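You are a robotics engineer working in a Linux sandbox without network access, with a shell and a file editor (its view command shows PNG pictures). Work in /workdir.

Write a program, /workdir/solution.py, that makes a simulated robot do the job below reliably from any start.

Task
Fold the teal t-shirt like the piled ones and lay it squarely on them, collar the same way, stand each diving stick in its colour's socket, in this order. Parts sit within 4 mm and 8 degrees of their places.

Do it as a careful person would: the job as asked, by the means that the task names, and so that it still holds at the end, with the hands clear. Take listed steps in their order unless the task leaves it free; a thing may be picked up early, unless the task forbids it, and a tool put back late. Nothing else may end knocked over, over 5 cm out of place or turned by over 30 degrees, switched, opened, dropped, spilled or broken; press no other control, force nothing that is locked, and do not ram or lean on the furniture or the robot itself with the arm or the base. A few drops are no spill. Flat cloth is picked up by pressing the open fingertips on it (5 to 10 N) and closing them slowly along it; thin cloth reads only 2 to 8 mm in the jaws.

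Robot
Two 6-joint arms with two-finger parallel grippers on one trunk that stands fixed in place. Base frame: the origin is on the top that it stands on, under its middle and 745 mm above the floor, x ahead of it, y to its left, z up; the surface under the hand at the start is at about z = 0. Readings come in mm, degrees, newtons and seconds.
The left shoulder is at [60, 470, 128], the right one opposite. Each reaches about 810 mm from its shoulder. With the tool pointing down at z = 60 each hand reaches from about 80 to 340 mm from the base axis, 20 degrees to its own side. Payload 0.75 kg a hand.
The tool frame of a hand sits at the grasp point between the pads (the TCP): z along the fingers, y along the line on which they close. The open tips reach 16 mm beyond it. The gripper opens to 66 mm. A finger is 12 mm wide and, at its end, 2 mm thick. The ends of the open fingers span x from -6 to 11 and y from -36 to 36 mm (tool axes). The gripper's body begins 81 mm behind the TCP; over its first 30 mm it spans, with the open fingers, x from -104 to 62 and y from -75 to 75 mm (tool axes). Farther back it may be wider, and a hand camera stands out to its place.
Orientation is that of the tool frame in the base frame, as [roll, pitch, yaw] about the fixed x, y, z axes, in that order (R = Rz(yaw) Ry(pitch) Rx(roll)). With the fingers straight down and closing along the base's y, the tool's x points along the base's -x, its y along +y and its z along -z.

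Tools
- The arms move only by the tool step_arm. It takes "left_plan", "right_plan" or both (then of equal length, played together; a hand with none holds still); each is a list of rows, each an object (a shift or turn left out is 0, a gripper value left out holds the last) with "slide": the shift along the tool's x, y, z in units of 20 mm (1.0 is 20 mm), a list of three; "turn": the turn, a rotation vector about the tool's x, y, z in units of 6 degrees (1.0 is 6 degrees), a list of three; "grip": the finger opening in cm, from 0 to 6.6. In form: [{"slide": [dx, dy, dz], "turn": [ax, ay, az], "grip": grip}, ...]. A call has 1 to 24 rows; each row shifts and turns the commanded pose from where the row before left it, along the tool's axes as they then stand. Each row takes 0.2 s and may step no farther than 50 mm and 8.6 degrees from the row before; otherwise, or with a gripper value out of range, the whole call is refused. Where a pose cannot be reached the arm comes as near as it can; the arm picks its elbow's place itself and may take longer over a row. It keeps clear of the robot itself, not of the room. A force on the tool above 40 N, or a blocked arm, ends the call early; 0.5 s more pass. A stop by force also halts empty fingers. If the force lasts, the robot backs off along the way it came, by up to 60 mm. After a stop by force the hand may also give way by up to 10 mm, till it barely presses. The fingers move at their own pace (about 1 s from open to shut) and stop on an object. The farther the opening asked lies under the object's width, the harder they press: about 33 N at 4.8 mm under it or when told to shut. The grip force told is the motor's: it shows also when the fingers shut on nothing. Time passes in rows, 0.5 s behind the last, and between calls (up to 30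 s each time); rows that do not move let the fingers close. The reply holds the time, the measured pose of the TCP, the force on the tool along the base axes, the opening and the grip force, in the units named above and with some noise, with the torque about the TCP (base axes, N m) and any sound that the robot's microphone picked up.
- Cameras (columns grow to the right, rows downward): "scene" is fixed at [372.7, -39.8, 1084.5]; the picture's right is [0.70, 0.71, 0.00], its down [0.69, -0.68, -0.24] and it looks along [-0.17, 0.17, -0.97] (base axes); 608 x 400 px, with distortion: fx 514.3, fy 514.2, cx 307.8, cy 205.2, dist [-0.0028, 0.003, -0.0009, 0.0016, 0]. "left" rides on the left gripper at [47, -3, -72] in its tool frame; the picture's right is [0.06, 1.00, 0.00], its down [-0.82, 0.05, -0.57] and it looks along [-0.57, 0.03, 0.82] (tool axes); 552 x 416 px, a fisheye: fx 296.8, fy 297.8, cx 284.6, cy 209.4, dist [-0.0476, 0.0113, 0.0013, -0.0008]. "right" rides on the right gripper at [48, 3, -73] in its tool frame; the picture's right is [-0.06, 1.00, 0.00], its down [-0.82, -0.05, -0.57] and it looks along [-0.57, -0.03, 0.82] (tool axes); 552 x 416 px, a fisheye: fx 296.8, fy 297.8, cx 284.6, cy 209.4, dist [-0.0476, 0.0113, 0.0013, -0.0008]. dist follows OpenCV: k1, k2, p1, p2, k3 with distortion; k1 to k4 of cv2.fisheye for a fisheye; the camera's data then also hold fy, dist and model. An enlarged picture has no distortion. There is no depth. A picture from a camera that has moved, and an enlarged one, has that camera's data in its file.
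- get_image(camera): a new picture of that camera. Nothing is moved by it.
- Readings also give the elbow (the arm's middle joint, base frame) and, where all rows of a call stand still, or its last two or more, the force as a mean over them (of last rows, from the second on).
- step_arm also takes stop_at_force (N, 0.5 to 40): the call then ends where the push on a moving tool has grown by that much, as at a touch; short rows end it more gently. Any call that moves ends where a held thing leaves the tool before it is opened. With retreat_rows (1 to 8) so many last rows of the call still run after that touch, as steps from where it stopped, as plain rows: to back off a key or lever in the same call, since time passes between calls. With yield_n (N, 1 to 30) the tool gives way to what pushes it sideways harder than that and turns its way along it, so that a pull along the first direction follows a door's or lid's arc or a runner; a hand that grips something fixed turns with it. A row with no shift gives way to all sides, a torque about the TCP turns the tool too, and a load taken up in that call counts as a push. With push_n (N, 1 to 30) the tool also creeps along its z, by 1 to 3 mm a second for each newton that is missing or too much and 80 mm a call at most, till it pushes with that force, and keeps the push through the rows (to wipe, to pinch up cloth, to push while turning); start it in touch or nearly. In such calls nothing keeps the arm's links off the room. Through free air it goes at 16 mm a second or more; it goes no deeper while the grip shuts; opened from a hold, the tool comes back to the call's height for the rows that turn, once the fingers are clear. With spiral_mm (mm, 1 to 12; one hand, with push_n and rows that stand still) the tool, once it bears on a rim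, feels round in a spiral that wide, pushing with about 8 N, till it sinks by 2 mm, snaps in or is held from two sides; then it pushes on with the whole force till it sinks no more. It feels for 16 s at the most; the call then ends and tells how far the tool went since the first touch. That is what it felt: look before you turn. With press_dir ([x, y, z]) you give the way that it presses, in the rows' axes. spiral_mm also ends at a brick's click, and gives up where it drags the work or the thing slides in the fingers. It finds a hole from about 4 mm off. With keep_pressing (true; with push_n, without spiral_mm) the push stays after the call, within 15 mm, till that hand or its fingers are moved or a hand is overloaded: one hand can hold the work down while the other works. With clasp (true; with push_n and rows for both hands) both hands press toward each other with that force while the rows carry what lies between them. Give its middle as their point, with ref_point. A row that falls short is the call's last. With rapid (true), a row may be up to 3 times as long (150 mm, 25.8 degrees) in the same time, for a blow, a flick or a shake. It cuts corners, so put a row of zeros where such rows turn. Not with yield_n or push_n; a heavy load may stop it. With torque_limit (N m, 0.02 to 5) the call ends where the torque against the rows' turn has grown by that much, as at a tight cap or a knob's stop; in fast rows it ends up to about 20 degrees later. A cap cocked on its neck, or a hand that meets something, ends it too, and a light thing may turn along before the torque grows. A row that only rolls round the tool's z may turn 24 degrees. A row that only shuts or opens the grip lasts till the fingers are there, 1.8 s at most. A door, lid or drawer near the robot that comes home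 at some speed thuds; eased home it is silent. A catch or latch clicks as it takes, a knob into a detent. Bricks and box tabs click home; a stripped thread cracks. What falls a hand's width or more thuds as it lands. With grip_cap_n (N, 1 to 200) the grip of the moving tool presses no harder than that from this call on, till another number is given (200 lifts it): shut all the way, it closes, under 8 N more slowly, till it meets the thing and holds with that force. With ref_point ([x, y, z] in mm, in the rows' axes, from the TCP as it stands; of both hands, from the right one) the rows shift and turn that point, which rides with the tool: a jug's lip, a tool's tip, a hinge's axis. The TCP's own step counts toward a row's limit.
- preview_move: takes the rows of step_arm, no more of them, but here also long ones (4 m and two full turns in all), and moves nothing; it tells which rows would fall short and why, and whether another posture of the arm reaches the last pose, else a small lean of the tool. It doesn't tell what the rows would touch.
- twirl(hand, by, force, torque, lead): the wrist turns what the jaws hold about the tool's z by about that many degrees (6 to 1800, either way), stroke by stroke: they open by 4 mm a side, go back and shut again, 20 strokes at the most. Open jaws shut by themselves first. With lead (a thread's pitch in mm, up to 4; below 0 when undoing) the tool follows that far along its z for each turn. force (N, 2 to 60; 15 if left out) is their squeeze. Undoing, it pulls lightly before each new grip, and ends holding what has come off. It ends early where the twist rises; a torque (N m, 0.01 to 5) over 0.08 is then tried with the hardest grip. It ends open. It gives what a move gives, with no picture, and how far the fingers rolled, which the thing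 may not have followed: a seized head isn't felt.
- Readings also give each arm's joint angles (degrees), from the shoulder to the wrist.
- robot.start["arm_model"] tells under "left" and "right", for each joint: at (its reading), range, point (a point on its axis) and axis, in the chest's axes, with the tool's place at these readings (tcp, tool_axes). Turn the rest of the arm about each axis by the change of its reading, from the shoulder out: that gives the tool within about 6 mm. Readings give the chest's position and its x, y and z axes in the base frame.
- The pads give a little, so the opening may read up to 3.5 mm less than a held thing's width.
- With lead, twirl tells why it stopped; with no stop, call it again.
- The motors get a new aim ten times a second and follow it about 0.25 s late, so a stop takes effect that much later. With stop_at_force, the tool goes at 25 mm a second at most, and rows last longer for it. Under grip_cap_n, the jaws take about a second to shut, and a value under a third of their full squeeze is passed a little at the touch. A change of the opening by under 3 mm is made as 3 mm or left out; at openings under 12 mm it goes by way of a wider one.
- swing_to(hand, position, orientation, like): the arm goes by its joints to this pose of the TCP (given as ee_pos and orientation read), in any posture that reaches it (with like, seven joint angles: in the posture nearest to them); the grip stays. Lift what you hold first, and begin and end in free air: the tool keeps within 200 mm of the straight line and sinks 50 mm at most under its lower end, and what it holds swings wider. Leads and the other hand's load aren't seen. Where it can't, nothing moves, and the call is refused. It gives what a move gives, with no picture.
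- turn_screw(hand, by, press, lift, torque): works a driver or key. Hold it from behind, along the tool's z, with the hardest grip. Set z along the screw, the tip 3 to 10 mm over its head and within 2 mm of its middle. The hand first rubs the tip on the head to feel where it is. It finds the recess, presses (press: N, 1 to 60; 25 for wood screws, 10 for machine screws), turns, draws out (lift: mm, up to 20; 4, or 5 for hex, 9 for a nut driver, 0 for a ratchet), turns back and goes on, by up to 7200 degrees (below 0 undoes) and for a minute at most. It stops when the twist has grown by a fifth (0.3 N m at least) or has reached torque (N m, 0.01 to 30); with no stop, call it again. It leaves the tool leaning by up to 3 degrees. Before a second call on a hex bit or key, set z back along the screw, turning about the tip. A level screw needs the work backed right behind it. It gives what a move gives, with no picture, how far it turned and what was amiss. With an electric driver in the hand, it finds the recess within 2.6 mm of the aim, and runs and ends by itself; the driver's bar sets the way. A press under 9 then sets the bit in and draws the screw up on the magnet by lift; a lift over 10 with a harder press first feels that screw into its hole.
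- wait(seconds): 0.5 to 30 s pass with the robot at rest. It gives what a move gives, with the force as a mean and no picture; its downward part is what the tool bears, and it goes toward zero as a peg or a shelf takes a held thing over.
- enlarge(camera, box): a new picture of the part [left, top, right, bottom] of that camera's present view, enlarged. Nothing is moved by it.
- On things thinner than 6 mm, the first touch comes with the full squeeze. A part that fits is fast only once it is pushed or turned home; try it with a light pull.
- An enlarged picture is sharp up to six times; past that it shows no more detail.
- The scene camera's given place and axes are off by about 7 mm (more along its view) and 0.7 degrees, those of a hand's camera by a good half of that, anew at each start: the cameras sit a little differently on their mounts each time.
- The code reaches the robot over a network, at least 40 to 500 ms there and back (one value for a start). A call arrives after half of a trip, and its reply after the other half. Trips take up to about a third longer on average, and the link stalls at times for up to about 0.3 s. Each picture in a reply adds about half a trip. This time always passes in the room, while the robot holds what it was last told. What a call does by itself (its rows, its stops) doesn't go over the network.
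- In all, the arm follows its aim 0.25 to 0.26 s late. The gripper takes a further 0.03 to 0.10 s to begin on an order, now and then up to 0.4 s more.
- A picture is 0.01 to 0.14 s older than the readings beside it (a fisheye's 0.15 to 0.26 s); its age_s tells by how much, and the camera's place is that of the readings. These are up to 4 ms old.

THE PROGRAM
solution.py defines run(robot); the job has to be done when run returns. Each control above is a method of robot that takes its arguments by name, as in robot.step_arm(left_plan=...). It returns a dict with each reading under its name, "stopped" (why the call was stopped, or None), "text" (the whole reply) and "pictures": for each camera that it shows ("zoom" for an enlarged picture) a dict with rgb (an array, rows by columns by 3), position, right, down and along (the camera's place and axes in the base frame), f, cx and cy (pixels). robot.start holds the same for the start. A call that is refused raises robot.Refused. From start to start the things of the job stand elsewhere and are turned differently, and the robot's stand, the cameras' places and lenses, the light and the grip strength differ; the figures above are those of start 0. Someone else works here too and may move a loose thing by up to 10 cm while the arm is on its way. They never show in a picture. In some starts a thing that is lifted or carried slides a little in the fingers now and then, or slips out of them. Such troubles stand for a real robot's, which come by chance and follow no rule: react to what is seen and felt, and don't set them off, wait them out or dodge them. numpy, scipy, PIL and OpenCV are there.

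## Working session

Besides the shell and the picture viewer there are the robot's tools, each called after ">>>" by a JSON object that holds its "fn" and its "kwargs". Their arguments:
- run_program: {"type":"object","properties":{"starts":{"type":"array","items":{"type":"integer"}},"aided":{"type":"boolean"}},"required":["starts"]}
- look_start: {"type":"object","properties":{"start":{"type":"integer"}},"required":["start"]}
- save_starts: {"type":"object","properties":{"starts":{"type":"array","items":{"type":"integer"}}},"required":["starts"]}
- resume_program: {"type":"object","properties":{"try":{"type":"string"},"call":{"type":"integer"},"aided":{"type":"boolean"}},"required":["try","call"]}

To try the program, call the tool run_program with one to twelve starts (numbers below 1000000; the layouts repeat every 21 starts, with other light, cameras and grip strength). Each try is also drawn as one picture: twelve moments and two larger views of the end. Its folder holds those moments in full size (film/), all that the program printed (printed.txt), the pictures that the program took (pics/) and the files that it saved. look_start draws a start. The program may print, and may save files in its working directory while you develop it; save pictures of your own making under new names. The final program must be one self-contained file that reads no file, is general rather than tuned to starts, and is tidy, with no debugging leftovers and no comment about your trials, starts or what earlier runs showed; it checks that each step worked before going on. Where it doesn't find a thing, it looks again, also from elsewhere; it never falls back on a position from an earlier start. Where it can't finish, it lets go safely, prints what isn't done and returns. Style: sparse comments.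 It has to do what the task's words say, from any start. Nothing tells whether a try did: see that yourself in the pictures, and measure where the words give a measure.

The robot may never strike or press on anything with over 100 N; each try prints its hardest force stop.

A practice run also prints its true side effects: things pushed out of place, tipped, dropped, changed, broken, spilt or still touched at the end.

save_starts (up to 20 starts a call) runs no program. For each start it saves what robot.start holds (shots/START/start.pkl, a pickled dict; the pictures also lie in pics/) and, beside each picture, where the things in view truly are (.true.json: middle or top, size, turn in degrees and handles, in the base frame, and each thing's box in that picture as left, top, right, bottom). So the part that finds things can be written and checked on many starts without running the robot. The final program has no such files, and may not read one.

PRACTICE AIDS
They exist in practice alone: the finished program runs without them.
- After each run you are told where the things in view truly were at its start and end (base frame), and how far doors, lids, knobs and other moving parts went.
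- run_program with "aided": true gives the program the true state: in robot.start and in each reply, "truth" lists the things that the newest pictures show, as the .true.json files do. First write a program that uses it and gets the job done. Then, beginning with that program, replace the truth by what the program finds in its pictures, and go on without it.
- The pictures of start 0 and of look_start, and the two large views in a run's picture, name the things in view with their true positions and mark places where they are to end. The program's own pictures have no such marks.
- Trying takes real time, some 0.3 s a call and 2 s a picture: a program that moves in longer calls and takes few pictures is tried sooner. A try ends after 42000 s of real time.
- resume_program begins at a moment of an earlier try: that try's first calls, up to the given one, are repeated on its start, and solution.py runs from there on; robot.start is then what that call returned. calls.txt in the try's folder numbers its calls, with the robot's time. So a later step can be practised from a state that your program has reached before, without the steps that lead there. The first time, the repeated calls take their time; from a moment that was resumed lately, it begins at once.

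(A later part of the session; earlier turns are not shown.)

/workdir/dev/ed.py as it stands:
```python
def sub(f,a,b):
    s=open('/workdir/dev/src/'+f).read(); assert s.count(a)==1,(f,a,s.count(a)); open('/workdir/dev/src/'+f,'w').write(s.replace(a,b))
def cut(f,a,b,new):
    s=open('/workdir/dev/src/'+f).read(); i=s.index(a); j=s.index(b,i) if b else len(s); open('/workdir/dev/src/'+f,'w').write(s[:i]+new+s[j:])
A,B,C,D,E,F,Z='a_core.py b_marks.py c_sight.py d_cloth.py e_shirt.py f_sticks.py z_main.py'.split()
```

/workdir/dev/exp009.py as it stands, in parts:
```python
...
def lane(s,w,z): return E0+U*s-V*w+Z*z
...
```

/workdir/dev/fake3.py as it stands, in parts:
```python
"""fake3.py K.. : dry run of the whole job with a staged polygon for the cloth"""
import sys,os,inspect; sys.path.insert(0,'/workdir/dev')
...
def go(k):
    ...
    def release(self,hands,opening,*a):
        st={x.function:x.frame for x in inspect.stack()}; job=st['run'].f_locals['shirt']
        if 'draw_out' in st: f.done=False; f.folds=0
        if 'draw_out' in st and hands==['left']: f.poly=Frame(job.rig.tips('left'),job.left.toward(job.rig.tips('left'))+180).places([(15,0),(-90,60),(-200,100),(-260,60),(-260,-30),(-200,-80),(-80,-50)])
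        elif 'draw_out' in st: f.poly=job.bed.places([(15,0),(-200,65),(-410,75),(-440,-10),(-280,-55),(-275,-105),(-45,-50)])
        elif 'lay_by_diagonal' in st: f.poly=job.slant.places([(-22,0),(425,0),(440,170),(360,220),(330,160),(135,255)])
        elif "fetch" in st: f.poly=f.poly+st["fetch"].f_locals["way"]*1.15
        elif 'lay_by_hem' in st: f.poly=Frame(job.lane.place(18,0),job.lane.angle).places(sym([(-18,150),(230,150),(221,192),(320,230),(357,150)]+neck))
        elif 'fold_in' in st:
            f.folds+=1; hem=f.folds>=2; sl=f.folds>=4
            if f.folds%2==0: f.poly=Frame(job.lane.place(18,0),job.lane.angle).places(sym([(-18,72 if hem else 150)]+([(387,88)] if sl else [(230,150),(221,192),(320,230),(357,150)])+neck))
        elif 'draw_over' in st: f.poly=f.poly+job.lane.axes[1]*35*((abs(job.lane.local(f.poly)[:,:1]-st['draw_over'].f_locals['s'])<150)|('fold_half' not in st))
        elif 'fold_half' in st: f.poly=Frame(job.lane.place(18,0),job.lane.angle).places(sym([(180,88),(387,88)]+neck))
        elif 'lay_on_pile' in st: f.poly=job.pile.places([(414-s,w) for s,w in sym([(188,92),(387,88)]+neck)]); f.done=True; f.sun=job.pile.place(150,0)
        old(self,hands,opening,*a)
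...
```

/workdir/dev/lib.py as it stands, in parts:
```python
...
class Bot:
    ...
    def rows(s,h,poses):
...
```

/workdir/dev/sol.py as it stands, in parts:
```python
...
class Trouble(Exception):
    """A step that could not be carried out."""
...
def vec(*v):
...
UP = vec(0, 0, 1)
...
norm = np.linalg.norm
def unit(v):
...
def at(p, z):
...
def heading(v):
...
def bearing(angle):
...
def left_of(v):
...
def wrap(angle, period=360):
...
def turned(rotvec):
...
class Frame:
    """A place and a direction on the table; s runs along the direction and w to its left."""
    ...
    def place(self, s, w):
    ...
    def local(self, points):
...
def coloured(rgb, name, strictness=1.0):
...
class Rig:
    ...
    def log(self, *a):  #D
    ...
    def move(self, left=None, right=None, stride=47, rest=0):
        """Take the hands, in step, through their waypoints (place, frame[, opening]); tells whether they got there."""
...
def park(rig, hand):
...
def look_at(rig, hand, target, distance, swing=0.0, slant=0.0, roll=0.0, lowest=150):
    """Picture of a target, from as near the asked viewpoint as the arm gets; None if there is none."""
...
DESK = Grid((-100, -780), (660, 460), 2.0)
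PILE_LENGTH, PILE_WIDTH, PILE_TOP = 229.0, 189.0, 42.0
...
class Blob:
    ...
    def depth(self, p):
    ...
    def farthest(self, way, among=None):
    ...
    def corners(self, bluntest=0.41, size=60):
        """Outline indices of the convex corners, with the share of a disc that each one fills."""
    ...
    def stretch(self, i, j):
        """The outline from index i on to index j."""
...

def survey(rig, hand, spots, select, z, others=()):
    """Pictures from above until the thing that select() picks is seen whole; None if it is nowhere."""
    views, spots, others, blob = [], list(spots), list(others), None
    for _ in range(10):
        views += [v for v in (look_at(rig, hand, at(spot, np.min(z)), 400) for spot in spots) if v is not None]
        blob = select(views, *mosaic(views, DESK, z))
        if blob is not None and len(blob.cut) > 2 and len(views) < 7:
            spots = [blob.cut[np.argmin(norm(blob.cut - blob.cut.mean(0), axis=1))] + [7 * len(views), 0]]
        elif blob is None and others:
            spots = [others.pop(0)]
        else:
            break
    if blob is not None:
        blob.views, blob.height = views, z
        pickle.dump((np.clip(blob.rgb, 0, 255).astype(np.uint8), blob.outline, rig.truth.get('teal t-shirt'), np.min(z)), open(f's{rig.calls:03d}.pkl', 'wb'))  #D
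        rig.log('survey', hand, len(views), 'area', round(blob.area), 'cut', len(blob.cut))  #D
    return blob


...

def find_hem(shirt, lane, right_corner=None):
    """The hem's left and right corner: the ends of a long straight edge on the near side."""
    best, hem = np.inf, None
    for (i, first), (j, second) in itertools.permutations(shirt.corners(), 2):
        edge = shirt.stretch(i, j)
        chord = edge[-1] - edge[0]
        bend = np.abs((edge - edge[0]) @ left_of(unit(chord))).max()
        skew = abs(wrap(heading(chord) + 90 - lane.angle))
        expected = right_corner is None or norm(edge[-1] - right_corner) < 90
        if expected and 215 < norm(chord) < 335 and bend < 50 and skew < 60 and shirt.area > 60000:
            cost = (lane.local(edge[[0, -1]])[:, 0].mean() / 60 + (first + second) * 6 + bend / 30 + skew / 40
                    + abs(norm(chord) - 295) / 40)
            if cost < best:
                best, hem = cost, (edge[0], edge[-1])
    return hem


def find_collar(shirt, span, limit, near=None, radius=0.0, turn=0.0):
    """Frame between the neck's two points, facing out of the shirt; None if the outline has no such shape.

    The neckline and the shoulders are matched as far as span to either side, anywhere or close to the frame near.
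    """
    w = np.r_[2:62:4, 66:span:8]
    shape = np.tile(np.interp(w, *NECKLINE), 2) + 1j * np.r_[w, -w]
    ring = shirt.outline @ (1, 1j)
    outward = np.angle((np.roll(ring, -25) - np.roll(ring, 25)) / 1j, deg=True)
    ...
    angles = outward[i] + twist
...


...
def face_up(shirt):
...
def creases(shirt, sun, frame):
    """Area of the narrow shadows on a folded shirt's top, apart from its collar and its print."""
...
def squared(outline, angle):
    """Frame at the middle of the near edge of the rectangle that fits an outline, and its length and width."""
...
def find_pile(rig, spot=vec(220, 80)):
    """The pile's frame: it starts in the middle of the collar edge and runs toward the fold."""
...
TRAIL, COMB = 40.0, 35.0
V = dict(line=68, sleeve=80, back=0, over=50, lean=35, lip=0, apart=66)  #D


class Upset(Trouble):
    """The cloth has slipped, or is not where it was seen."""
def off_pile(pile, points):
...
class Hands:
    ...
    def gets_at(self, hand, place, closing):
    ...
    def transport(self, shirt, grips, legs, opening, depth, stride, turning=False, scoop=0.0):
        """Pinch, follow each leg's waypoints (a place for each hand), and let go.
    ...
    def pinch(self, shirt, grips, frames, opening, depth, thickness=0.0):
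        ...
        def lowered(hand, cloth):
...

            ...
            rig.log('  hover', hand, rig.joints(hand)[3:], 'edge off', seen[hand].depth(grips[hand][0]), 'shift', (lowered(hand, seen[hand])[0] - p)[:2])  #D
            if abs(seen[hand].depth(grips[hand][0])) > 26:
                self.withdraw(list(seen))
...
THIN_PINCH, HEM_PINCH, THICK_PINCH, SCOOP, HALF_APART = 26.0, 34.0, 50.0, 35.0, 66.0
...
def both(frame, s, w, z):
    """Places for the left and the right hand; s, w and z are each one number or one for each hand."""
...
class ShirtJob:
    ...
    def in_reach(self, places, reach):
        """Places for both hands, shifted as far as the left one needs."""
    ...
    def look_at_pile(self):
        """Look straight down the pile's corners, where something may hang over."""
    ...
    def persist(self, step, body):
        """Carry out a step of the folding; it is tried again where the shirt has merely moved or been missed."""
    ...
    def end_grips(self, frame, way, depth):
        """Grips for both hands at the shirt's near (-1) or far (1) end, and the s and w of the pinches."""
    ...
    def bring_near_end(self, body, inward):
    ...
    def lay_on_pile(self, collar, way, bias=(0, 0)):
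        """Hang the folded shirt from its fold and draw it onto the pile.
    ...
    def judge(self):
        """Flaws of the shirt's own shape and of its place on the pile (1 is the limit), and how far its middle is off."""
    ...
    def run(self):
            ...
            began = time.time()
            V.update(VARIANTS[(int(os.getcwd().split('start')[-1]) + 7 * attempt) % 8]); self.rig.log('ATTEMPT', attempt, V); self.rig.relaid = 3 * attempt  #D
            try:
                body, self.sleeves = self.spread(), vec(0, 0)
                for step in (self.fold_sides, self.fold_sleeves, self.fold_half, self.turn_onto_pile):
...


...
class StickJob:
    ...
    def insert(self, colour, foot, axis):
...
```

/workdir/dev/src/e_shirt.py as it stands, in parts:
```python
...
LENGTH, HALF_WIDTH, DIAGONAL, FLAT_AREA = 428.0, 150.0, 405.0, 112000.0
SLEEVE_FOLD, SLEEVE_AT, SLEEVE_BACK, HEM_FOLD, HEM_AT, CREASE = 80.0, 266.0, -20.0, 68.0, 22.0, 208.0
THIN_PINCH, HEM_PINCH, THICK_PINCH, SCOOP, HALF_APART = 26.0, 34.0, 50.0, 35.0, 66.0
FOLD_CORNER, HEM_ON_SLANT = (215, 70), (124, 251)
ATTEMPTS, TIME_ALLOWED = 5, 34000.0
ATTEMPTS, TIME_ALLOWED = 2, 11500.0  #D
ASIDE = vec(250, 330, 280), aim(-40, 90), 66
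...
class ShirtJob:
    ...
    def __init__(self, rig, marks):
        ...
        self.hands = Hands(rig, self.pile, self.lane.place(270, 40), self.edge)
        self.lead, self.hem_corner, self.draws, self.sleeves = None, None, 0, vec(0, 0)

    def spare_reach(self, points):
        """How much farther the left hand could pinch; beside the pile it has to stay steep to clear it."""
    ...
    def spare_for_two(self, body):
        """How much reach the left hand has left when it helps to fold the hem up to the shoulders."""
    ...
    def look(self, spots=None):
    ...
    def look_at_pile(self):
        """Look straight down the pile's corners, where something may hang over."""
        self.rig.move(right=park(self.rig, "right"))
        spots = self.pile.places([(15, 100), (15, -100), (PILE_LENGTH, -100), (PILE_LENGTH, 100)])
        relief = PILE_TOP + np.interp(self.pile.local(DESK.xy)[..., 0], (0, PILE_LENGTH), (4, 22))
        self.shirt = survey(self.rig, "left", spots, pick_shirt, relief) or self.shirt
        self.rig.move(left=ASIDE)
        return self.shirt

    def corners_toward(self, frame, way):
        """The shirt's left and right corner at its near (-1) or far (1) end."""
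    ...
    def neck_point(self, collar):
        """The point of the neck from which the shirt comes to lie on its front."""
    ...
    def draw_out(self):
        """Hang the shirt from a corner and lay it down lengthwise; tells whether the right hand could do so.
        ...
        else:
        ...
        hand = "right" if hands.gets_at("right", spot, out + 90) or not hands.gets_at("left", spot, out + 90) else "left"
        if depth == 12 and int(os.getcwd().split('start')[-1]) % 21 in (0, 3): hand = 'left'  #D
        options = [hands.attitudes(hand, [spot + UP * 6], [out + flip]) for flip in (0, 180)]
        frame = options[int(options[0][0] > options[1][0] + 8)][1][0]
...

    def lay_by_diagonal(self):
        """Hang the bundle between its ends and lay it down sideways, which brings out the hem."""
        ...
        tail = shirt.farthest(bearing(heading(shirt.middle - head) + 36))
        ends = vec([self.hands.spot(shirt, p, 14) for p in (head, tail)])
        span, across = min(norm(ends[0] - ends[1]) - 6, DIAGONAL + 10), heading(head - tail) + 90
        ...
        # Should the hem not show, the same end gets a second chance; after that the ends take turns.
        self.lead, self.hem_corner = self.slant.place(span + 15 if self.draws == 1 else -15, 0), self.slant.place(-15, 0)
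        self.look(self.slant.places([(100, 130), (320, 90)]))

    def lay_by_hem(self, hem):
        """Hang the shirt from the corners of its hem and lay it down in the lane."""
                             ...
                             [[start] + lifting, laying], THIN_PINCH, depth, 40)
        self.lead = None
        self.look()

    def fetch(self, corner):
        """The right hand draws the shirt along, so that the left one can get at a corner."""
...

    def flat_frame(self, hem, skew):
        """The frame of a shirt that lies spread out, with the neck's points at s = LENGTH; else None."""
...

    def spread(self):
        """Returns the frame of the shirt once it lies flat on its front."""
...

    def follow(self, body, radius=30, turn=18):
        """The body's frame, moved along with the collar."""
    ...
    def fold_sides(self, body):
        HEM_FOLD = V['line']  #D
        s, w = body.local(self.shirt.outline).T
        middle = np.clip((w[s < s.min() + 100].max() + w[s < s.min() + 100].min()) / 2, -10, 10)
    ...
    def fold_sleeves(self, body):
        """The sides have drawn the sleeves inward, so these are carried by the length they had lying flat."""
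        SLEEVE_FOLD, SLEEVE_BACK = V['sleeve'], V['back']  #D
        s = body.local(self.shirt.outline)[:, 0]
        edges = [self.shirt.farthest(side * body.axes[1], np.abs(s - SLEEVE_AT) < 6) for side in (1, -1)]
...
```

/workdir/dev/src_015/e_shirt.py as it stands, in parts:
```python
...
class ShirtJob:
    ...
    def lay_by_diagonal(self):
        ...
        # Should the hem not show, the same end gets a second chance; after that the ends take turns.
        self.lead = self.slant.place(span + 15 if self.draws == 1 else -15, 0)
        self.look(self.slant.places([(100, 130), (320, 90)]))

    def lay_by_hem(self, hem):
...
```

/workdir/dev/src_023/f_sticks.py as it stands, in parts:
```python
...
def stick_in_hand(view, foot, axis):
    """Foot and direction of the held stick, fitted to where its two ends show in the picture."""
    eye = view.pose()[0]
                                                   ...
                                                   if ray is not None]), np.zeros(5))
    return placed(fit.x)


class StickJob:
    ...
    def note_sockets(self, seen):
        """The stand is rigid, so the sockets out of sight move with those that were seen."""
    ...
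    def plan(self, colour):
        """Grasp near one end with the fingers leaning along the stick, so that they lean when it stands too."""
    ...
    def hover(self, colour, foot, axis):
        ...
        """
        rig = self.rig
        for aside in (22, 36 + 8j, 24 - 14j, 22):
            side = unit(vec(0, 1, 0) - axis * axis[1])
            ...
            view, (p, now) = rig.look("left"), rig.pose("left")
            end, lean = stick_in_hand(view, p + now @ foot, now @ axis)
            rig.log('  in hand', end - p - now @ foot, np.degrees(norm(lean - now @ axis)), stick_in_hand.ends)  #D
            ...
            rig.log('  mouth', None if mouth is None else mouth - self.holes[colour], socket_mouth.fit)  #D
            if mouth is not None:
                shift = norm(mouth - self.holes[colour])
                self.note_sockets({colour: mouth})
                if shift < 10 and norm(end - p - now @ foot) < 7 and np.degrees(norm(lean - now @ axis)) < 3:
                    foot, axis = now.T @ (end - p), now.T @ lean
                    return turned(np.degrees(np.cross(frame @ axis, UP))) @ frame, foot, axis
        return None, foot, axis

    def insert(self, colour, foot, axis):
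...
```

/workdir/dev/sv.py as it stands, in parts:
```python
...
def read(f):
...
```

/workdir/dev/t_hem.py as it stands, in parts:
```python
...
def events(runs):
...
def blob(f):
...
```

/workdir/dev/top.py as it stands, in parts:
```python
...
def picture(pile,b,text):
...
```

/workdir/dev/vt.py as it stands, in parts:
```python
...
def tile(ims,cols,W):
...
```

```bash
cd /workdir/dev; cat > /tmp/e1.py <<'E'
import sys; sys.path.insert(0,'/workdir/dev')
from ed import *
# sight
sub(C,'''def survey(rig, hand, spots, select, z, others=()):''','''def survey(rig, hand, spots, select, z, others=(), views=()):''')
sub(C,'''    views, spots, others, blob = [], list(spots), list(others), None''','''    views, spots, others, blob = [v for v in views if v is not None], list(spots), list(others), None''')
cut(C,'def find_hem(','def find_collar(','''def find_hem(shirt, near, slack):
    """The hem's left and right corner: the ends of a long straight edge.

    The frame near tells, within slack, where the right corner is and which way the shirt runs from there.
    """
    best, hem = np.inf, None
    for (i, first), (j, second) in itertools.permutations(shirt.corners(), 2):
        edge = shirt.stretch(i, j)
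        chord = edge[-1] - edge[0]
        bend = np.abs((edge - edge[0]) @ left_of(unit(chord))).max()
        skew, off = abs(wrap(heading(chord) + 90 - near.angle)), norm(edge[-1] - near.origin)
        if 245 < norm(chord) < 328 and bend < 12 + slack / 4 and skew < 12 + slack / 4 and off < slack and shirt.area > 60000:
            cost = off / 60 + (first + second) * 6 + bend / 30 + skew / 40 + abs(norm(chord) - 295) / 40
            if cost < best:
                best, hem = cost, (edge[0], edge[-1])
    return hem


''')
# cloth
sub(D,'''            if abs(seen[hand].depth(grips[hand][0])) > 26:''','''            if seen[hand].depth(grips[hand][0]) > 26 or norm((lowered(hand, seen[hand])[0] - p)[:2]) > 34:''')
sub(D,"V = dict(line=68, sleeve=80, back=0, over=50, lean=35, lip=0, apart=66)  #D\n","V = {}  #D\n")
# shirt
sub(E,"= 80.0, 266.0, -20.0, 68.0, 22.0, 208.0","= 74.0, 266.0, -20.0, 62.0, 22.0, 208.0")
sub(E,"ATTEMPTS, TIME_ALLOWED = 5, 34000.0\nATTEMPTS, TIME_ALLOWED = 2, 11500.0  #D","TIME_ALLOWED, TIME_TO_FOLD = 34000.0, 4000.0\nTIME_ALLOWED = 11000.0  #D")
sub(E,"self.lead, self.hem_corner, self.draws, self.sleeves = None, None, 0, vec(0, 0)","self.lead, self.hem_near, self.draws, self.sleeves = None, None, 0, vec(0, 0)")
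sub(E,'''        self.rig.move(right=park(self.rig, "right"))
        spots = self.pile.places([(15, 100), (15, -100), (PILE_LENGTH, -100), (PILE_LENGTH, 100)])
        relief = PILE_TOP + np.interp(self.pile.local(DESK.xy)[..., 0], (0, PILE_LENGTH), (4, 22))
        self.shirt = survey(self.rig, "left", spots, pick_shirt, relief) or self.shirt
        self.rig.move(left=ASIDE)
''','''        rig, spots = self.rig, self.pile.places([(15, 100), (15, -100), (PILE_LENGTH, -100), (PILE_LENGTH, 100)])
        relief = PILE_TOP + np.interp(self.pile.local(DESK.xy)[..., 0], (0, PILE_LENGTH), (4, 22))
        rig.move(left=ASIDE)
        views = [look_at(rig, "right", at(spot, PILE_TOP), 400) for spot in spots[1:3]]
        rig.move(right=park(rig, "right"))
        self.shirt = survey(rig, "left", spots, pick_shirt, relief, views=views) or self.shirt
        rig.move(left=ASIDE)
''')
sub(E,'''        if depth == 12 and int(os.getcwd().split('start')[-1]) % 21 in (0, 3): hand = 'left'  #D
''','''        if depth == 12 and int(os.getcwd().split('start')[-1]) % 21 in (0, 5, 13): hand = 'left'  #D
''')
cut(E,'    def lay_by_diagonal(self):','        ends = vec([self.hands.spot','''    def ends_of_bundle(self, sunny):
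        """Its head, and the corner of its tail that is diagonally opposite; that depends on which face is up."""
        head = self.shirt.farthest(bearing(self.bed.angle))
        return head, self.shirt.farthest(bearing(heading(self.shirt.middle - head) + (-36 if sunny else 36)))

    def lay_by_diagonal(self, head, tail):
        """Hang the shirt between a point of its neck and a corner of its hem; laid down sideways, it shows the hem."""
        shirt = self.shirt
''')
sub(E,'''        self.lead, self.hem_corner = self.slant.place(span + 15 if self.draws == 1 else -15, 0), self.slant.place(-15, 0)
''','''        self.lead = self.slant.place(span + 15 if self.draws == 1 else -15, 0)
        self.hem_near = Frame(self.slant.place(-15, 0), self.slant.angle - 21), 66
''')
sub(E,'''        self.lead = None
        self.look()

    def fetch(''','''        self.lead, self.hem_near = None, (Frame(self.lane.place(0, -HALF_WIDTH), self.lane.angle), 110)
        self.look()

    def fetch(''')
cut(E,'    def fetch(','    def flat_frame(','''    def fetch(self, hem):
        """The right hand carries the hem's left corner to where the left one gets at it, be it on the pile."""
        shirt, places = self.shirt, DESK.xy[::4, ::4].reshape(-1, 2)
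        handy = (self.spare_reach(places) > 30) & (places[:, 0] > 125) & (np.abs(off_pile(self.pile, places) - 8) > 62)
        cost = (norm(places - hem[0], axis=1) + 3 * np.maximum(315 - norm(places - hem[1], axis=1), 0)
                + 2 * np.maximum(shirt.depths[::4, ::4].ravel() + 15, 0) + 1e4 * ~handy)
        to, outward = places[cost.argmin()], unit(unit(hem[0] - hem[1]) + unit(hem[0] - shirt.middle))
        level = PILE_TOP * (off_pile(self.pile, to) < 0)
        self.rig.log('FETCH', hem[0], to - hem[0], 'to', to, level)  #D
        way = [at(hem[0], level + 60), at(to - outward * 45, level + 55), at(to, level + 20)]
        self.hands.transport(shirt, {"right": (hem[0], heading(outward) + 90)}, [way], 30, 12, 30)
        self.hem_near = Frame(to + unit(hem[1] - to) * 295, heading(to - hem[1]) - 90), 140
        self.look([to, shirt.middle, hem[1]])

''')
cut(E,'    def spread(self):','    def follow(','''    def gets_hem(self, hem):
        spot = self.hands.spot(self.shirt, hem[0], 11)
        return (self.spare_reach(hem[0])[0] > -15 and norm(spot[:2] - hem[0]) < 32
                and self.hands.gets_at("left", spot, heading(hem[0] - hem[1]) - 90))

    def spread(self):
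        """Returns the frame of the shirt once it lies flat on its front."""
        self.hem_near, drapes, fetches, turns = None, 0, 0, 0
        while time.time() < self.deadline - TIME_TO_FOLD / 2:
            hem = self.hem_near and find_hem(self.shirt, *self.hem_near)
            if drapes and self.shirt.area > FLAT_AREA:
                hem = self.corners_toward(self.lane, -1)
            body = hem and self.flat_frame(hem, 11 + 3 * drapes)
            if body: self.rig.log('  body', body.origin, body.angle, 'reach', self.spare_reach(body.place(*FOLD_CORNER)), self.spare_for_two(body), 'face up', face_up(self.shirt))  #D
            if body and face_up(self.shirt):
                hem, self.lead = None, self.neck_point(Frame(body.place(LENGTH, 0), body.angle))
            elif body and self.spare_reach(body.place(*FOLD_CORNER))[0] > -75:
                return body
            elif drapes and not body:
                collar = find_collar(self.shirt, 110, 4.2)
                self.rig.log('  any collar', collar and (collar.origin, collar.angle), find_collar.best)  #D
                if collar is not None and abs(wrap(collar.angle - self.lane.angle)) > 60:
                    hem, self.lead = None, self.neck_point(collar)
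            self.hem_near = hem and (Frame(hem[1], heading(hem[0] - hem[1]) - 90), 130)
            try:
                if hem is None or drapes >= 3 or fetches >= 3:
                    self.hem_near, drapes, fetches, turns, sunny = None, 0, 0, 0, face_up(self.shirt)
                    if self.draw_out():
                        self.rig.log('  sunny', sunny, face_up(self.shirt))  #D
                        self.lay_by_diagonal(*self.ends_of_bundle(sunny or face_up(self.shirt)))
                elif face_up(self.shirt) and not drapes + fetches + turns:
                    turns += 1
                    self.rig.log('SWAP')  #D
                    self.lay_by_diagonal(self.shirt.farthest(bearing(self.slant.angle - 25)), hem[0])
                elif not self.gets_hem(hem):
                    fetches += 1
                    self.fetch(hem)
                else:
                    drapes += 1
                    self.lay_by_hem(hem)
            except Upset as upset:  #D
                self.rig.log('UPSET', upset)  #D
            except Upset:  #F
                self.look()
        raise Trouble("the t-shirt could not be spread out")

''')
sub(E,"        HEM_FOLD = V['line']  #D\n","")
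sub(E,"        SLEEVE_FOLD, SLEEVE_BACK = V['sleeve'], V['back']  #D\n","")
E
python /tmp/e1.py; grep -n "lay_on_pile\|def judge" src/e_shirt.py; python res.py 023 2>&1 | cut -c1-200 | head -30
```

```text
379:    def lay_on_pile(self, collar, way, bias=(0, 0)):
414:        self.lay_on_pile(Frame(body.place(LENGTH, 0), body.angle), -1)
416:    def judge(self):
445:            self.lay_on_pile(self.pile, 1, bias)
189 collar [-94, -3, 43] hem [-61, -75, 52] [-30, 53, 45] corners [-62, -111] [114, -85] [117, 81] [-96, 85] mid [24, -3, 56] top 84.0 0.29
189 collar [-81, 6, 43] hem [-56, -79, 56] [-16, 56, 61] corners [-60, -111] [119, -92] [136, 68] [-71, 99] mid [33, -4, 56] top 82.0 0.3
189 collar [-95, -16, 43] hem [-60, -97, 51] [-72, 21, 47] corners [-88, -86] [119, -81] [113, 75] [-122, 30] mid [23, -16, 55] top 79.0 0.26
191 collar [-95, -70, 43] hem [-46, -90, 48] [-87, 102, 12] corners [-132, 95] [-76, -112] [136, -61] [59, 107] mid [6, 2, 50] top 83.0 0.36
194 collar [-87, -16, 46] hem [-40, -68, 55] [-77, 0, 50] corners [-111, 34] [-48, -109] [130, -74] [103, 83] mid [24, -12, 56] top 82.0 0.25
194 collar [-61, -34, 49] hem [-44, -62, 49] [-68, 19, 53] corners [-66, 69] [-59, -90] [139, -68] [121, 90] mid [41, -10, 54] top 79.0 0.26
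198 collar [-119, 27, 40] hem [-105, -59, 43] [-12, 134, 25] corners [-131, -25] [79, -100] [132, 92] [-84, 140] mid [13, 26, 49] top 84.0 0.35
202 collar [-83, 2, 43] hem [-69, -77, 53] [-64, 71, 46] corners [-65, -106] [122, -76] [128, 73] [-83, 98] mid [23, -3, 57] top 79.0 0.28
202 collar [-51, -13, 43] hem [-32, -103, 36] [-35, 47, 48] corners [-15, -124] [160, -80] [144, 82] [-57, 82] mid [56, -8, 49] top 71.0 0.28
202 collar [-103, -4, 43] hem [-52, -46, 50] [-53, 50, 53] corners [-98, -89] [105, -92] [112, 78] [-109, 74] mid [12, -8, 57] top 83.0 0.28
204 collar [-97, -21, 43] hem [140, 35, 2] [-75, 53, 45] corners [-105, 71] [-58, -118] [137, -70] [141, 58] mid [27, -2, 56] top 87.0 0.29
204 collar [-71, -33, 43] hem [61, 54, 49] [-62, 57, 48] corners [-88, 70] [-21, -118] [154, -53] [121, 82] mid [42, 0, 58] top 92.0 0.28
204 collar [-110, 7, 44] hem [-29, -75, 43] [-40, 24, 43] corners [-110, 77] [-76, -95] [119, -69] [115, 73] mid [18, 0, 58] top 85.0 0.29
205 collar [-93, -33, 43] hem [-32, -137, 2] [-93, 39, 47] corners [-30, -140] [123, -77] [97, 75] [-112, 38] mid [17, -17, 54] top 90.0 0.28
205 collar [-42, -27, 43] hem [10, -125, 2] [-61, 67, 55] corners [11, -134] [164, -70] [131, 104] [-59, 87] mid [59, 2, 46] top 78.0 0.31
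208 collar [-95, -15, 43] hem [-68, -87, 43] [-73, 32, 52] corners [-116, 38] [-68, -99] [109, -100] [104, 87] mid [22, -4, 56] top 86.0 0.28
208 collar [-63, -27, 43] hem [-23, -95, 18] [-43, 30, 55] corners [-86, 51] [-32, -110] [148, -88] [124, 95] mid [46, -8, 53] top 78.0 0.29
208 collar [-106, -13, 44] hem [-63, -46, 50] [-17, 112, 24] corners [-62, 109] [-102, -69] [114, -70] [104, 82] mid [21, 6, 55] top 89.0 0.31
```

```bash
cd /workdir/dev; cat > /tmp/t4.py <<'E'
import sys; sys.path.insert(0,'/workdir/dev')
from t_hem import *
ev=list(events(['015','016','018','021','022','023'])); n={}; rows=[]
for i,(a,b,prev,f,g,l) in enumerate(ev):
    if b=='DIAGONAL' and a=='DRAW OUT':
        key=f.split('/')[3]; n[key]=n.get(key,0)+1
        s0,t0=blob(ev[i-1][3]); s1,t=blob(f)
        if not t: continue
        sun=lambda s:(coloured(s.rgb,'yellow')&(s.depths>12)).sum()*4
        c=vec(t['own_corners'])[:,:2]; head=s1.farthest(bearing(g['bed'].angle)); neck=norm(vec(t['neck'][:2])-head)<85
        F=Frame(head,heading(s1.middle-head)); loc=F.local(c[:2])
        rows.append((key,n[key],sun(s0),sun(s1),neck,loc.round().tolist(),off_pile(g['pile'],s0.middle)<-50, ev[i-1][5][-60:]))
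for r in rows:
    if r[2]>300 or r[3]>300 or r[6]: print(r)
R=[r for r in rows if r[2]<=300 and r[3]<=300 and r[4]]
print(len(R),'b on +36 side',sum(r[5][0][1]>r[5][1][1] for r in R))
E
python /tmp/t4.py
```

```text
('015_start101', 2, np.int64(2808), np.int64(0), np.False_, [[335.0, 12.0], [386.0, 108.0]], np.False_, 'RAW OUT [96.6, -14.3] 144.7 lead None collar 3.515337 [0, 0]')
('015_start101', 3, np.int64(1052), np.int64(0), np.False_, [[445.0, 63.0], [285.0, 37.0]], np.False_, ', -375.7] -77.9 lead [284.9, -379.1] collar 3.9895372 [0, 0]')
('015_start88', 2, np.int64(1860), np.int64(0), np.False_, [[203.0, 37.0], [-2.0, -0.0]], np.False_, 'OUT [116.7, -296.9] -141.5 lead None collar 3.5451648 [1, 0]')
('016_start116', 3, np.int64(0), np.int64(1440), np.False_, [[199.0, -51.0], [52.0, 10.0]], np.False_, ', -404.0] -95.3 lead [282.5, -408.0] collar 3.5779972 [0, 0]')
('016_start117', 2, np.int64(0), np.int64(0), np.True_, [[470.0, -42.0], [317.0, 8.0]], np.True_, '342.9, 79.1] 49.2 lead [333.0, 78.7] collar 3.6980412 [0, 0]')
('023_start191', 2, np.int64(4332), np.int64(0), np.False_, [[136.0, 39.0], [261.0, 52.0]], np.True_, 'right [319.3, -156.4] -48.8 lead None collar 4.395699 [0, 0]')
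('023_start192', 4, np.int64(3404), np.int64(0), np.False_, [[45.0, 48.0], [78.0, 10.0]], np.False_, ', -244.6] -18.1 lead [524.1, -230.6] collar 3.8975163 [0, 0]')
('023_start192', 5, np.int64(3616), np.int64(0), np.True_, [[418.0, 45.0], [429.0, 24.0]], np.False_, '3, -184.0] -155.8 lead [87.4, -188.6] collar 2.368649 [0, 0]')
('023_start192', 6, np.int64(3016), np.int64(0), np.True_, [[366.0, 39.0], [419.0, 43.0]], np.False_, '453.3, 102.0] 45.5 lead [418.0, 80.6] collar 3.662665 [0, 2]')
('023_start192', 7, np.int64(3308), np.int64(0), np.False_, [[178.0, -5.0], [-3.0, 2.0]], np.False_, ', -318.0] -71.8 lead [347.4, -319.8] collar 3.1020465 [0, 0]')
('023_start192', 8, np.int64(2832), np.int64(0), np.True_, [[404.0, 79.0], [422.0, 59.0]], np.False_, ' -169.2] -154.9 lead [137.6, -175.9] collar 3.4714215 [0, 0]')
('023_start192', 9, np.int64(964), np.int64(0), np.True_, [[441.0, 49.0], [419.0, 6.0]], np.False_, '437.2, 96.1] 57.8 lead [418.0, 80.8] collar 3.8925083 [0, 1]')
('023_start194', 2, np.int64(3820), np.int64(0), np.True_, [[424.0, -42.0], [409.0, 56.0]], np.True_, '97.2, 68.4] -172.3 lead [96.6, 50.8] collar 3.5763016 [1, 0]')
('023_start194', 3, np.int64(3424), np.int64(0), np.True_, [[351.0, -38.0], [429.0, -1.0]], np.False_, '3, -135.3] 12.4 lead [592.1, -135.0] collar 3.4976258 [0, 0]')
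('023_start194', 4, np.int64(3492), np.int64(0), np.True_, [[413.0, 42.0], [421.0, 39.0]], np.False_, '.3, -146.8] 9.5 lead [597.5, -144.1] collar 3.2376933 [0, 0]')
('023_start194', 5, np.int64(3244), np.int64(0), np.False_, [[250.0, 106.0], [3.0, 5.0]], np.False_, 'ght [220.0, -413.3] -121.4 lead None collar 3.9222195 [1, 0]')
('023_start198', 2, np.int64(3572), np.int64(0), np.False_, [[149.0, 57.0], [268.0, 57.0]], np.True_, 'ight [299.6, -148.2] -55.5 lead None collar 3.9438128 [0, 0]')
('023_start199', 6, np.int64(3308), np.int64(0), np.True_, [[408.0, -85.0], [418.0, 45.0]], np.False_, '.0, -255.0] 6.3 lead [592.2, -244.1] collar 2.8125508 [0, 0]')
('023_start199', 7, np.int64(3576), np.int64(3160), np.True_, [[444.0, -23.0], [429.0, 100.0]], np.False_, '7.5, -100.2] 27.2 lead [470.0, -102.2] collar 3.29037 [0, 0]')
('023_start201', 6, np.int64(3024), np.int64(0), np.True_, [[392.0, -35.0], [426.0, 37.0]], np.False_, '.3, -236.2] 7.2 lead [600.2, -232.4] collar 3.0520728 [0, 0]')
('023_start202', 2, np.int64(0), np.int64(0), np.True_, [[306.0, -18.0], [343.0, -31.0]], np.True_, '7.0, 91.0] -155.1 lead [90.3, 103.9] collar 2.4629393 [3, 3]')
('023_start202', 3, np.int64(0), np.int64(388), np.True_, [[351.0, -54.0], [417.0, -34.0]], np.False_, '.0, -98.4] -19.6 lead [479.0, -67.6] collar 3.4943194 [0, 0]')
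('023_start202', 4, np.int64(332), np.int64(0), np.False_, [[92.0, -24.0], [70.0, 23.0]], np.False_, ', -402.6] -107.8 lead [282.5, -408.0] collar 4.132772 [0, 0]')
('023_start204', 2, np.int64(3660), np.int64(1976), np.True_, [[427.0, -1.0], [387.0, 100.0]], np.True_, '.3, 141.0] 173.1 lead [126.4, 134.8] collar 3.2904837 [2, 2]')
('023_start204', 3, np.int64(3136), np.int64(0), np.True_, [[376.0, 38.0], [410.0, 73.0]], np.False_, '3, -195.9] -8.7 lead [534.7, -189.2] collar 3.8117452 [0, 0]')
('023_start204', 4, np.int64(3172), np.int64(0), np.False_, [[13.0, -2.0], [244.0, 51.0]], np.False_, 'right [109.2, -11.5] 144.8 lead None collar 3.8407571 [0, 0]')
('023_start205', 2, np.int64(0), np.int64(0), np.True_, [[382.0, -34.0], [413.0, -88.0]], np.True_, '.2, -55.3] -132.8 lead [144.4, -36.3] collar 2.485161 [0, 0]')
('023_start208', 2, np.int64(3440), np.int64(0), np.True_, [[396.0, 8.0], [408.0, 38.0]], np.True_, '100.6, 39.9] 168.3 lead [99.4, 27.3] collar 2.7371716 [0, 0]')
('023_start208', 3, np.int64(3384), np.int64(0), np.True_, [[384.0, -11.0], [410.0, 23.0]], np.False_, '0, -181.4] 11.9 lead [575.3, -175.4] collar 2.7976956 [0, 0]')
('023_start208', 4, np.int64(1200), np.int64(0), np.True_, [[425.0, 19.0], [414.0, -43.0]], np.False_, '7.8, -73.3] 31.8 lead [503.7, -65.9] collar 3.3811696 [0, 0]')
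107 b on +36 side 77
```

```bash
cd /workdir/dev; cat > /tmp/e2.py <<'E'
import sys; sys.path.insert(0,'/workdir/dev')
from ed import *
sub(E,'''        if depth == 12 and int(os.getcwd().split('start')[-1]) % 21 in (0, 5, 13): hand = 'left'  #D
''','')
cut(E,'    def ends_of_bundle(','        ends = vec([self.hands.spot','''    def ends_of_bundle(self):
        """Its head, and the corner of its tail that is diagonally opposite when the shirt's back is up."""
        head = self.shirt.farthest(bearing(self.bed.angle))
        return head, self.shirt.farthest(bearing(heading(self.shirt.middle - head) + 36))

    def lay_by_diagonal(self, head, tail):
        """Hang the shirt between a point of its neck and a corner of its hem; laid down sideways, it shows the hem."""
        shirt = self.shirt
''')
sub(E,'''                    self.hem_near, drapes, fetches, turns, sunny = None, 0, 0, 0, face_up(self.shirt)
                    if self.draw_out():
                        self.rig.log('  sunny', sunny, face_up(self.shirt))  #D
                        self.lay_by_diagonal(*self.ends_of_bundle(sunny or face_up(self.shirt)))
                elif face_up(self.shirt) and not drapes + fetches + turns:
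                    turns += 1
''','''                    self.hem_near, drapes, fetches, turns = None, 0, 0, 0
                    if self.draw_out():
                        self.lay_by_diagonal(*self.ends_of_bundle())
                elif face_up(self.shirt) and not drapes + fetches + turns:
                    # Hung from the hem's other corner, the shirt turns over.
                    turns += 1
''')
cut(E,'    def lay_on_pile(','    def judge(','''    def lay_on_pile(self, body):
        """Hang the folded shirt from its fold and draw it onto the pile."""
        collar = Frame(body.place(LENGTH, 0), body.angle)
        s, w = collar.local(self.shirt.outline).T
        end = w[s < s.min() + 55]
        frame = Frame(collar.origin, collar.angle - heading((200, (end.max() + end.min()) / 2)))
        s, w = frame.local(self.shirt.outline).T
        length, width, depth = -s.min(), np.ptp(w), THICK_PINCH / 2 * np.cos(np.radians(SCOOP))
        self.rig.log('TRANSFER', 'size', length, width, 'angle', frame.angle - collar.angle)  #D
        if abs(length - PILE_LENGTH) > 50 or abs(width - PILE_WIDTH) > 50:
            raise Upset("the folded shirt is out of shape")
        grips, s, w = self.end_grips(frame, -1, depth)
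        free, onto = -s - 6, Frame(self.pile.place(0, 4), self.pile.angle)
        top, end = PILE_TOP + free + 45, free + (PILE_LENGTH - length) / 2 + 8
        lifting = [self.in_reach(both(frame, s + ahead, w, z), 750) for ahead, z in ((35, 75), (80, 175), (100, top))]
        lifting.append(both(onto, 30, w, top))
        laying = [both(onto, end * f, w, PILE_TOP + free * z) for f, z in ((0.2, 0.86), (0.5, 0.58), (0.76, 0.3))]
        laying.append(both(onto, end, w, PILE_TOP + 24))
        ways = [[lifting + [both(onto, start, w, top), both(onto, start, w, PILE_TOP + free + min(start * 0.6, 0))], laying]
                for start in (-25, -5, 15)]
        costs = [self.hands.plan(self.shirt, grips, legs, depth, True, SCOOP)[0] + 25 * i for i, legs in enumerate(ways)]
        self.rig.log('  grips', s, w, 'free', free, 'costs', vec(costs))  #D
        self.hands.transport(self.shirt, grips, ways[np.argmin(costs)], THICK_PINCH, depth, 30, True, SCOOP)
        self.look_at_pile()

    def turn_onto_pile(self, body):
        rig = self.rig
        body = self.bring_near_end(body, 75)
        rig.move(right=park(rig, "right"))
        self.pile = self.hands.pile = find_pile(rig, self.pile.place(PILE_LENGTH / 2, 0))
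        rig.move(left=ASIDE)
        self.lay_on_pile(body)

''')
cut(E,'    def judge(',None,'''    def flaw(self):
        """The worst flaw of the shirt's shape and of its place on the pile; 1 is the limit."""
        shirt, size = self.shirt, vec(PILE_LENGTH, PILE_WIDTH)
        frame = squared(shirt.outline, self.pile.angle)[0]
        own, placed = frame.local(shirt.outline), self.pile.local(shirt.outline) - (PILE_LENGTH / 2, 0)
        overhang = np.r_[placed.max(0), -placed.min(0)] - np.tile(size / 2, 2)
        collar = find_collar(shirt, 75, 4.2, Frame(frame.origin, frame.angle + 180), 55, 30)
        sun = coloured(shirt.rgb, "yellow") & shirt.mask
        shape = np.inf if collar is None or not face_up(shirt) else vec(
            *np.abs(np.ptp(own, axis=0) - size) / 22, (1 - shirt.area / np.ptp(own, axis=0).prod()) / 0.18,
            abs(frame.local(collar.origin)[1]) / 22, abs(wrap(collar.angle - frame.angle - 180)) / 13,
            abs(frame.local(DESK.xy[sun].mean(0))[1]) / 17, creases(shirt, sun, frame) / 1350)
        place = vec(overhang.max() / 13, -overhang.min() / 22, abs(wrap(frame.angle - self.pile.angle)) / 8)
        self.rig.log('RESULT', 'size', np.ptp(own, axis=0), 'overhang far,left,near,right', overhang, 'angle', frame.angle - self.pile.angle, 'shape l,w,fill,collar,turn,sun,crease', shape * 100, 'place', place * 100, find_collar.best)  #D
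        self.rig.log('   TRUE', self.rig.truth.get('teal t-shirt'), self.rig.truth.get('folded white t-shirt'))  #D
        for swing, slant in ((-50, 55), (0, 62)): look_at(self.rig, 'left', at(self.pile.place(115, 0), 55), 270, swing, slant, lowest=110); self.rig.log('oblique')  #D
        self.rig.move(left=ASIDE)  #D
        return max(np.max(shape), place.max())

    def run(self):
        """A shirt that ends up untidy is taken off the pile and folded afresh."""
        for attempt in itertools.count():
            self.rig.log('ATTEMPT', attempt)  #D
            try:
                body, self.sleeves = self.spread(), vec(0, 0)
                for step in (self.fold_sides, self.fold_sleeves, self.fold_half, self.turn_onto_pile):
                    body = self.persist(step, body)
                if self.flaw() < 1 + 0.04 * attempt and attempt:  #D
                if self.flaw() < 1 + 0.04 * attempt:  #F
                    return
                collar = Frame(self.pile.origin, self.pile.angle + 180)
                self.lead = self.neck_point(find_collar(self.shirt, 75, 4.2, collar, 70, 35) or collar)
            except Upset as upset:  #D
                self.rig.log('UPSET', upset)  #D
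            except Upset:  #F
                self.look()
            if time.time() > self.deadline - TIME_TO_FOLD:
                raise Trouble("the t-shirt does not lie neatly on the pile")
''')
cut(Z,"\n\nVARIANTS",None,"")
# sticks
sub(F,'''    """Foot and direction of the held stick, fitted to where its two ends show in the picture."""''','''    """Foot and direction of the held stick, fitted to where its ends show in the picture, and whether both do."""''')
sub(F,"    return placed(fit.x)\n","    return *placed(fit.x), all(ray is not None for ray in rays)\n")
sub(F,'''        rig = self.rig
        for aside in (22, 36 + 8j, 24 - 14j, 22):''','''        rig, expected = self.rig, [(foot, axis, 7, 3)]
        for tries_left, aside in zip((4, 3, 2, 1, 0), (22, 36 + 8j, 24 - 14j, 40 - 22j, 22)):''')
sub(F,"            end, lean = stick_in_hand(","            end, lean, whole = stick_in_hand(")
cut(F,"            if mouth is not None:\n                shift","        return None, foot, axis",'''            if mouth is not None:
                shift, end, lean = norm(mouth - self.holes[colour]), now.T @ (end - p), now.T @ lean
                self.note_sockets({colour: mouth})
                if shift < 10 and (whole or not tries_left) and any(
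                        norm(end - f) < off and np.degrees(norm(lean - a)) < tilt for f, a, off, tilt in expected):
                    return turned(np.degrees(np.cross(frame @ lean, UP))) @ frame, end, lean
                expected += [(end, lean, 2, 1)] * whole
''')
E
python /tmp/e2.py; grep -h "in hand" ../runs/02[0-3]_start*/log.txt ../runs/01[7-9]_start*/log.txt | sed 's/.*\] \([0-9.]*\) \[/[/' | sort | uniq -c; grep -n "def hover" -A38 src/f_sticks.py | tail -22
```

```text
     18 [False, True]
    188 [True, True]
224-                break
225-            view, (p, now) = rig.look("left"), rig.pose("left")
226-            end, lean, whole = stick_in_hand(view, p + now @ foot, now @ axis)
227-            rig.log('  in hand', end - p - now @ foot, np.degrees(norm(lean - now @ axis)), stick_in_hand.ends)  #D
228-            mouth = socket_mouth(view, colour, self.holes[colour])
229-            mouth = socket_mouth(view, colour, self.holes[colour], 140) if mouth is None else mouth
230-            rig.log('  mouth', None if mouth is None else mouth - self.holes[colour], socket_mouth.fit)  #D
231-            if mouth is not None:
232-                shift, end, lean = norm(mouth - self.holes[colour]), now.T @ (end - p), now.T @ lean
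233-                self.note_sockets({colour: mouth})
234-                if shift < 10 and (whole or not tries_left) and any(
235-                        norm(end - f) < off and np.degrees(norm(lean - a)) < tilt for f, a, off, tilt in expected):
236-                    return turned(np.degrees(np.cross(frame @ lean, UP))) @ frame, end, lean
237-                expected += [(end, lean, 2, 1)] * whole
238-        return None, foot, axis
239-
240-    def insert(self, colour, foot, axis):
241-        rig = self.rig
242-        for _ in range(4):
243-            frame, foot, axis = self.hover(colour, foot, axis)
244-            if frame is None:
245-                break
```

```bash
cd /workdir/dev; python - <<'E'
s=open('fake3.py').read()
s=s.replace('''f.poly=f.poly+st["fetch"].f_locals["way"]*1.15''','''L=st["fetch"].f_locals; i=np.argmin(norm(f.poly-L["hem"][0],axis=1)); f.poly[i]=L["to"]+L["outward"]*12; f.poly[0]=f.poly[i]+unit(f.poly[0]-f.poly[i])*min(298,norm(f.poly[0]-f.poly[i]))''')
s=s.replace("(330,160),(135,255)]","(330,160),(95,259)]")
open('fake3.py','w').write(s)
E
python build.py; ls /workdir/shots | tr '\n' ' '; (timeout 500 python fake3.py 2 12 0 > /tmp/f1.txt 2>&1 &  timeout 500 python fake3.py 9 10 17 > /tmp/f2.txt 2>&1; wait); cat /tmp/f1.txt /tmp/f2.txt | cut -c1-200 | tail -30; for k in 2 12 9 10 0 17; do echo == $k; grep -E 'FETCH|HEM|UPSET|TROUBLE|RESULT|SWAP|Error' /tmp/fake_start$k/log.txt | cut -c1-170 | head -8; done
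```

```text
0 1 10 11 12 13 14 15 16 17 18 19 2 20 21 22 3 4 5 6 7 8 9 2 end 818.0 True
9 end 767.1 True
== 2
[80 t=121.6 r=22] FETCH [104.5, -214.4] [67.5, 138.4] to [172.0, -76.0] 42.0
[96 t=143.6 r=23] HEM [162.6, -80.3] [227.1, -358.2] 285.3 half 131.7
[286 t=415.2 r=35] RESULT size [221.5, 188.7] overhang far,left,near,right [-3.7, 0.5, -4.3, -1.0] angle 1.0 shape l,w,fill,collar,turn,sun,crease [34.3, 1.4, 50.5, 27.5,
[329 t=488.0 r=36] FETCH [104.5, -214.4] [67.5, 138.4] to [172.0, -76.0] 42.0
[345 t=510.0 r=37] HEM [162.6, -80.2] [227.1, -358.2] 285.4 half 131.7
[549 t=804.9 r=50] RESULT size [221.9, 188.7] overhang far,left,near,right [-4.0, 0.6, -4.6, -1.1] angle 1.5 shape l,w,fill,collar,turn,sun,crease [32.4, 1.4, 51.6, 23.0,
== 12
[84 t=124.0 r=24] FETCH [70.7, -260.0] [101.3, 128.0] to [172.0, -132.0] 42.0
[139 t=207.3 r=27] FETCH [70.7, -260.0] [101.3, 128.0] to [172.0, -132.0] 42.0
[194 t=292.0 r=29] FETCH [70.7, -260.0] [101.3, 128.0] to [172.0, -132.0] 42.0
[249 t=376.7 r=32] FETCH [70.7, -260.0] [101.3, 128.0] to [172.0, -132.0] 42.0
[304 t=461.4 r=35] FETCH [70.7, -260.0] [101.3, 128.0] to [172.0, -132.0] 42.0
[359 t=546.1 r=38] FETCH [70.7, -260.0] [101.3, 128.0] to [172.0, -132.0] 42.0
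[414 t=630.8 r=41] FETCH [70.7, -260.0] [101.3, 128.0] to [172.0, -132.0] 42.0
[469 t=715.5 r=44] FETCH [70.7, -260.0] [101.3, 128.0] to [172.0, -132.0] 42.0
== 9
[86 t=124.7 r=22] FETCH [130.0, -214.0] [2.0, 26.0] to [132.0, -188.0] 0.0
[102 t=145.9 r=23] HEM [122.7, -184.9] [284.7, -427.3] 291.6 half 134.8
[274 t=399.6 r=34] RESULT size [220.2, 188.0] overhang far,left,near,right [-4.4, 0.1, -4.6, -1.1] angle 1.0 shape l,w,fill,collar,turn,sun,crease [40.2, 4.8, 49.2, 28.9,
[319 t=472.9 r=37] FETCH [130.4, -212.9] [1.6, 24.9] to [132.0, -188.0] 0.0
[335 t=494.1 r=38] HEM [122.7, -184.8] [284.6, -427.3] 291.6 half 134.8
[507 t=753.8 r=51] RESULT size [219.6, 187.7] overhang far,left,near,right [-4.4, 0.1, -5.4, -1.3] angle 1.0 shape l,w,fill,collar,turn,sun,crease [42.7, 5.8, 47.5, 17.9,
== 10
[82 t=120.9 r=23] FETCH [100.7, -229.4] [111.3, 105.4] to [212.0, -124.0] 42.0
[135 t=201.3 r=26] FETCH [100.7, -229.4] [111.3, 105.4] to [212.0, -124.0] 42.0
[188 t=283.1 r=29] FETCH [100.7, -229.4] [111.3, 105.4] to [212.0, -124.0] 42.0
[241 t=364.9 r=31] FETCH [100.7, -229.4] [111.3, 105.4] to [212.0, -124.0] 42.0
[294 t=446.7 r=34] FETCH [100.7, -229.4] [111.3, 105.4] to [212.0, -124.0] 42.0
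[347 t=528.5 r=37] FETCH [100.7, -229.4] [111.3, 105.4] to [212.0, -124.0] 42.0
[400 t=610.3 r=39] FETCH [100.7, -229.4] [111.3, 105.4] to [212.0, -124.0] 42.0
[453 t=692.1 r=42] FETCH [100.7, -229.4] [111.3, 105.4] to [212.0, -124.0] 42.0
== 0
[86 t=125.7 r=27] HEM [148.7, -134.0] [309.9, -378.6] 293.0 half 135.5
[224 t=343.3 r=38] RESULT size [219.6, 182.6] overhang far,left,near,right [-4.0, -1.0, -5.9, -4.1] angle 0.5 shape l,w,fill,collar,turn,sun,crease [42.8, 29.0, 31.3, 1.9
[263 t=407.8 r=43] RESULT size [219.6, 182.6] overhang far,left,near,right [-4.0, -1.0, -5.9, -4.1] angle 0.5 shape l,w,fill,collar,turn,sun,crease [42.8, 29.0, 31.3, 1.9
[322 t=507.1 r=45] HEM [148.7, -134.0] [309.9, -378.6] 293.0 half 135.5
[460 t=724.3 r=58] RESULT size [219.7, 183.0] overhang far,left,near,right [-3.8, -0.6, -6.7, -4.0] angle 0.5 shape l,w,fill,collar,turn,sun,crease [42.2, 27.1, 33.2, 16.
== 17
[83 t=120.1 r=27] HEM [158.7, -120.6] [341.6, -352.5] 295.4 half 136.7
[220 t=340.5 r=40] RESULT size [226.6, 181.3] overhang far,left,near,right [-2.4, -3.4, -0.3, -3.5] angle 0.5 shape l,w,fill,collar,turn,sun,crease [11.1, 35.1, 32.3, 11.
[257 t=405.3 r=45] RESULT size [226.6, 181.3] overhang far,left,near,right [-2.4, -3.4, -0.3, -3.5] angle 0.5 shape l,w,fill,collar,turn,sun,crease [11.1, 35.1, 32.3, 11.
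[300 t=477.7 r=47] HEM [158.7, -120.6] [341.6, -352.5] 295.4 half 136.7
[437 t=697.9 r=61] RESULT size [226.6, 181.3] overhang far,left,near,right [-2.3, -3.5, -0.4, -3.5] angle 0.5 shape l,w,fill,collar,turn,sun,crease [11.0, 35.1, 32.3, 10.
```

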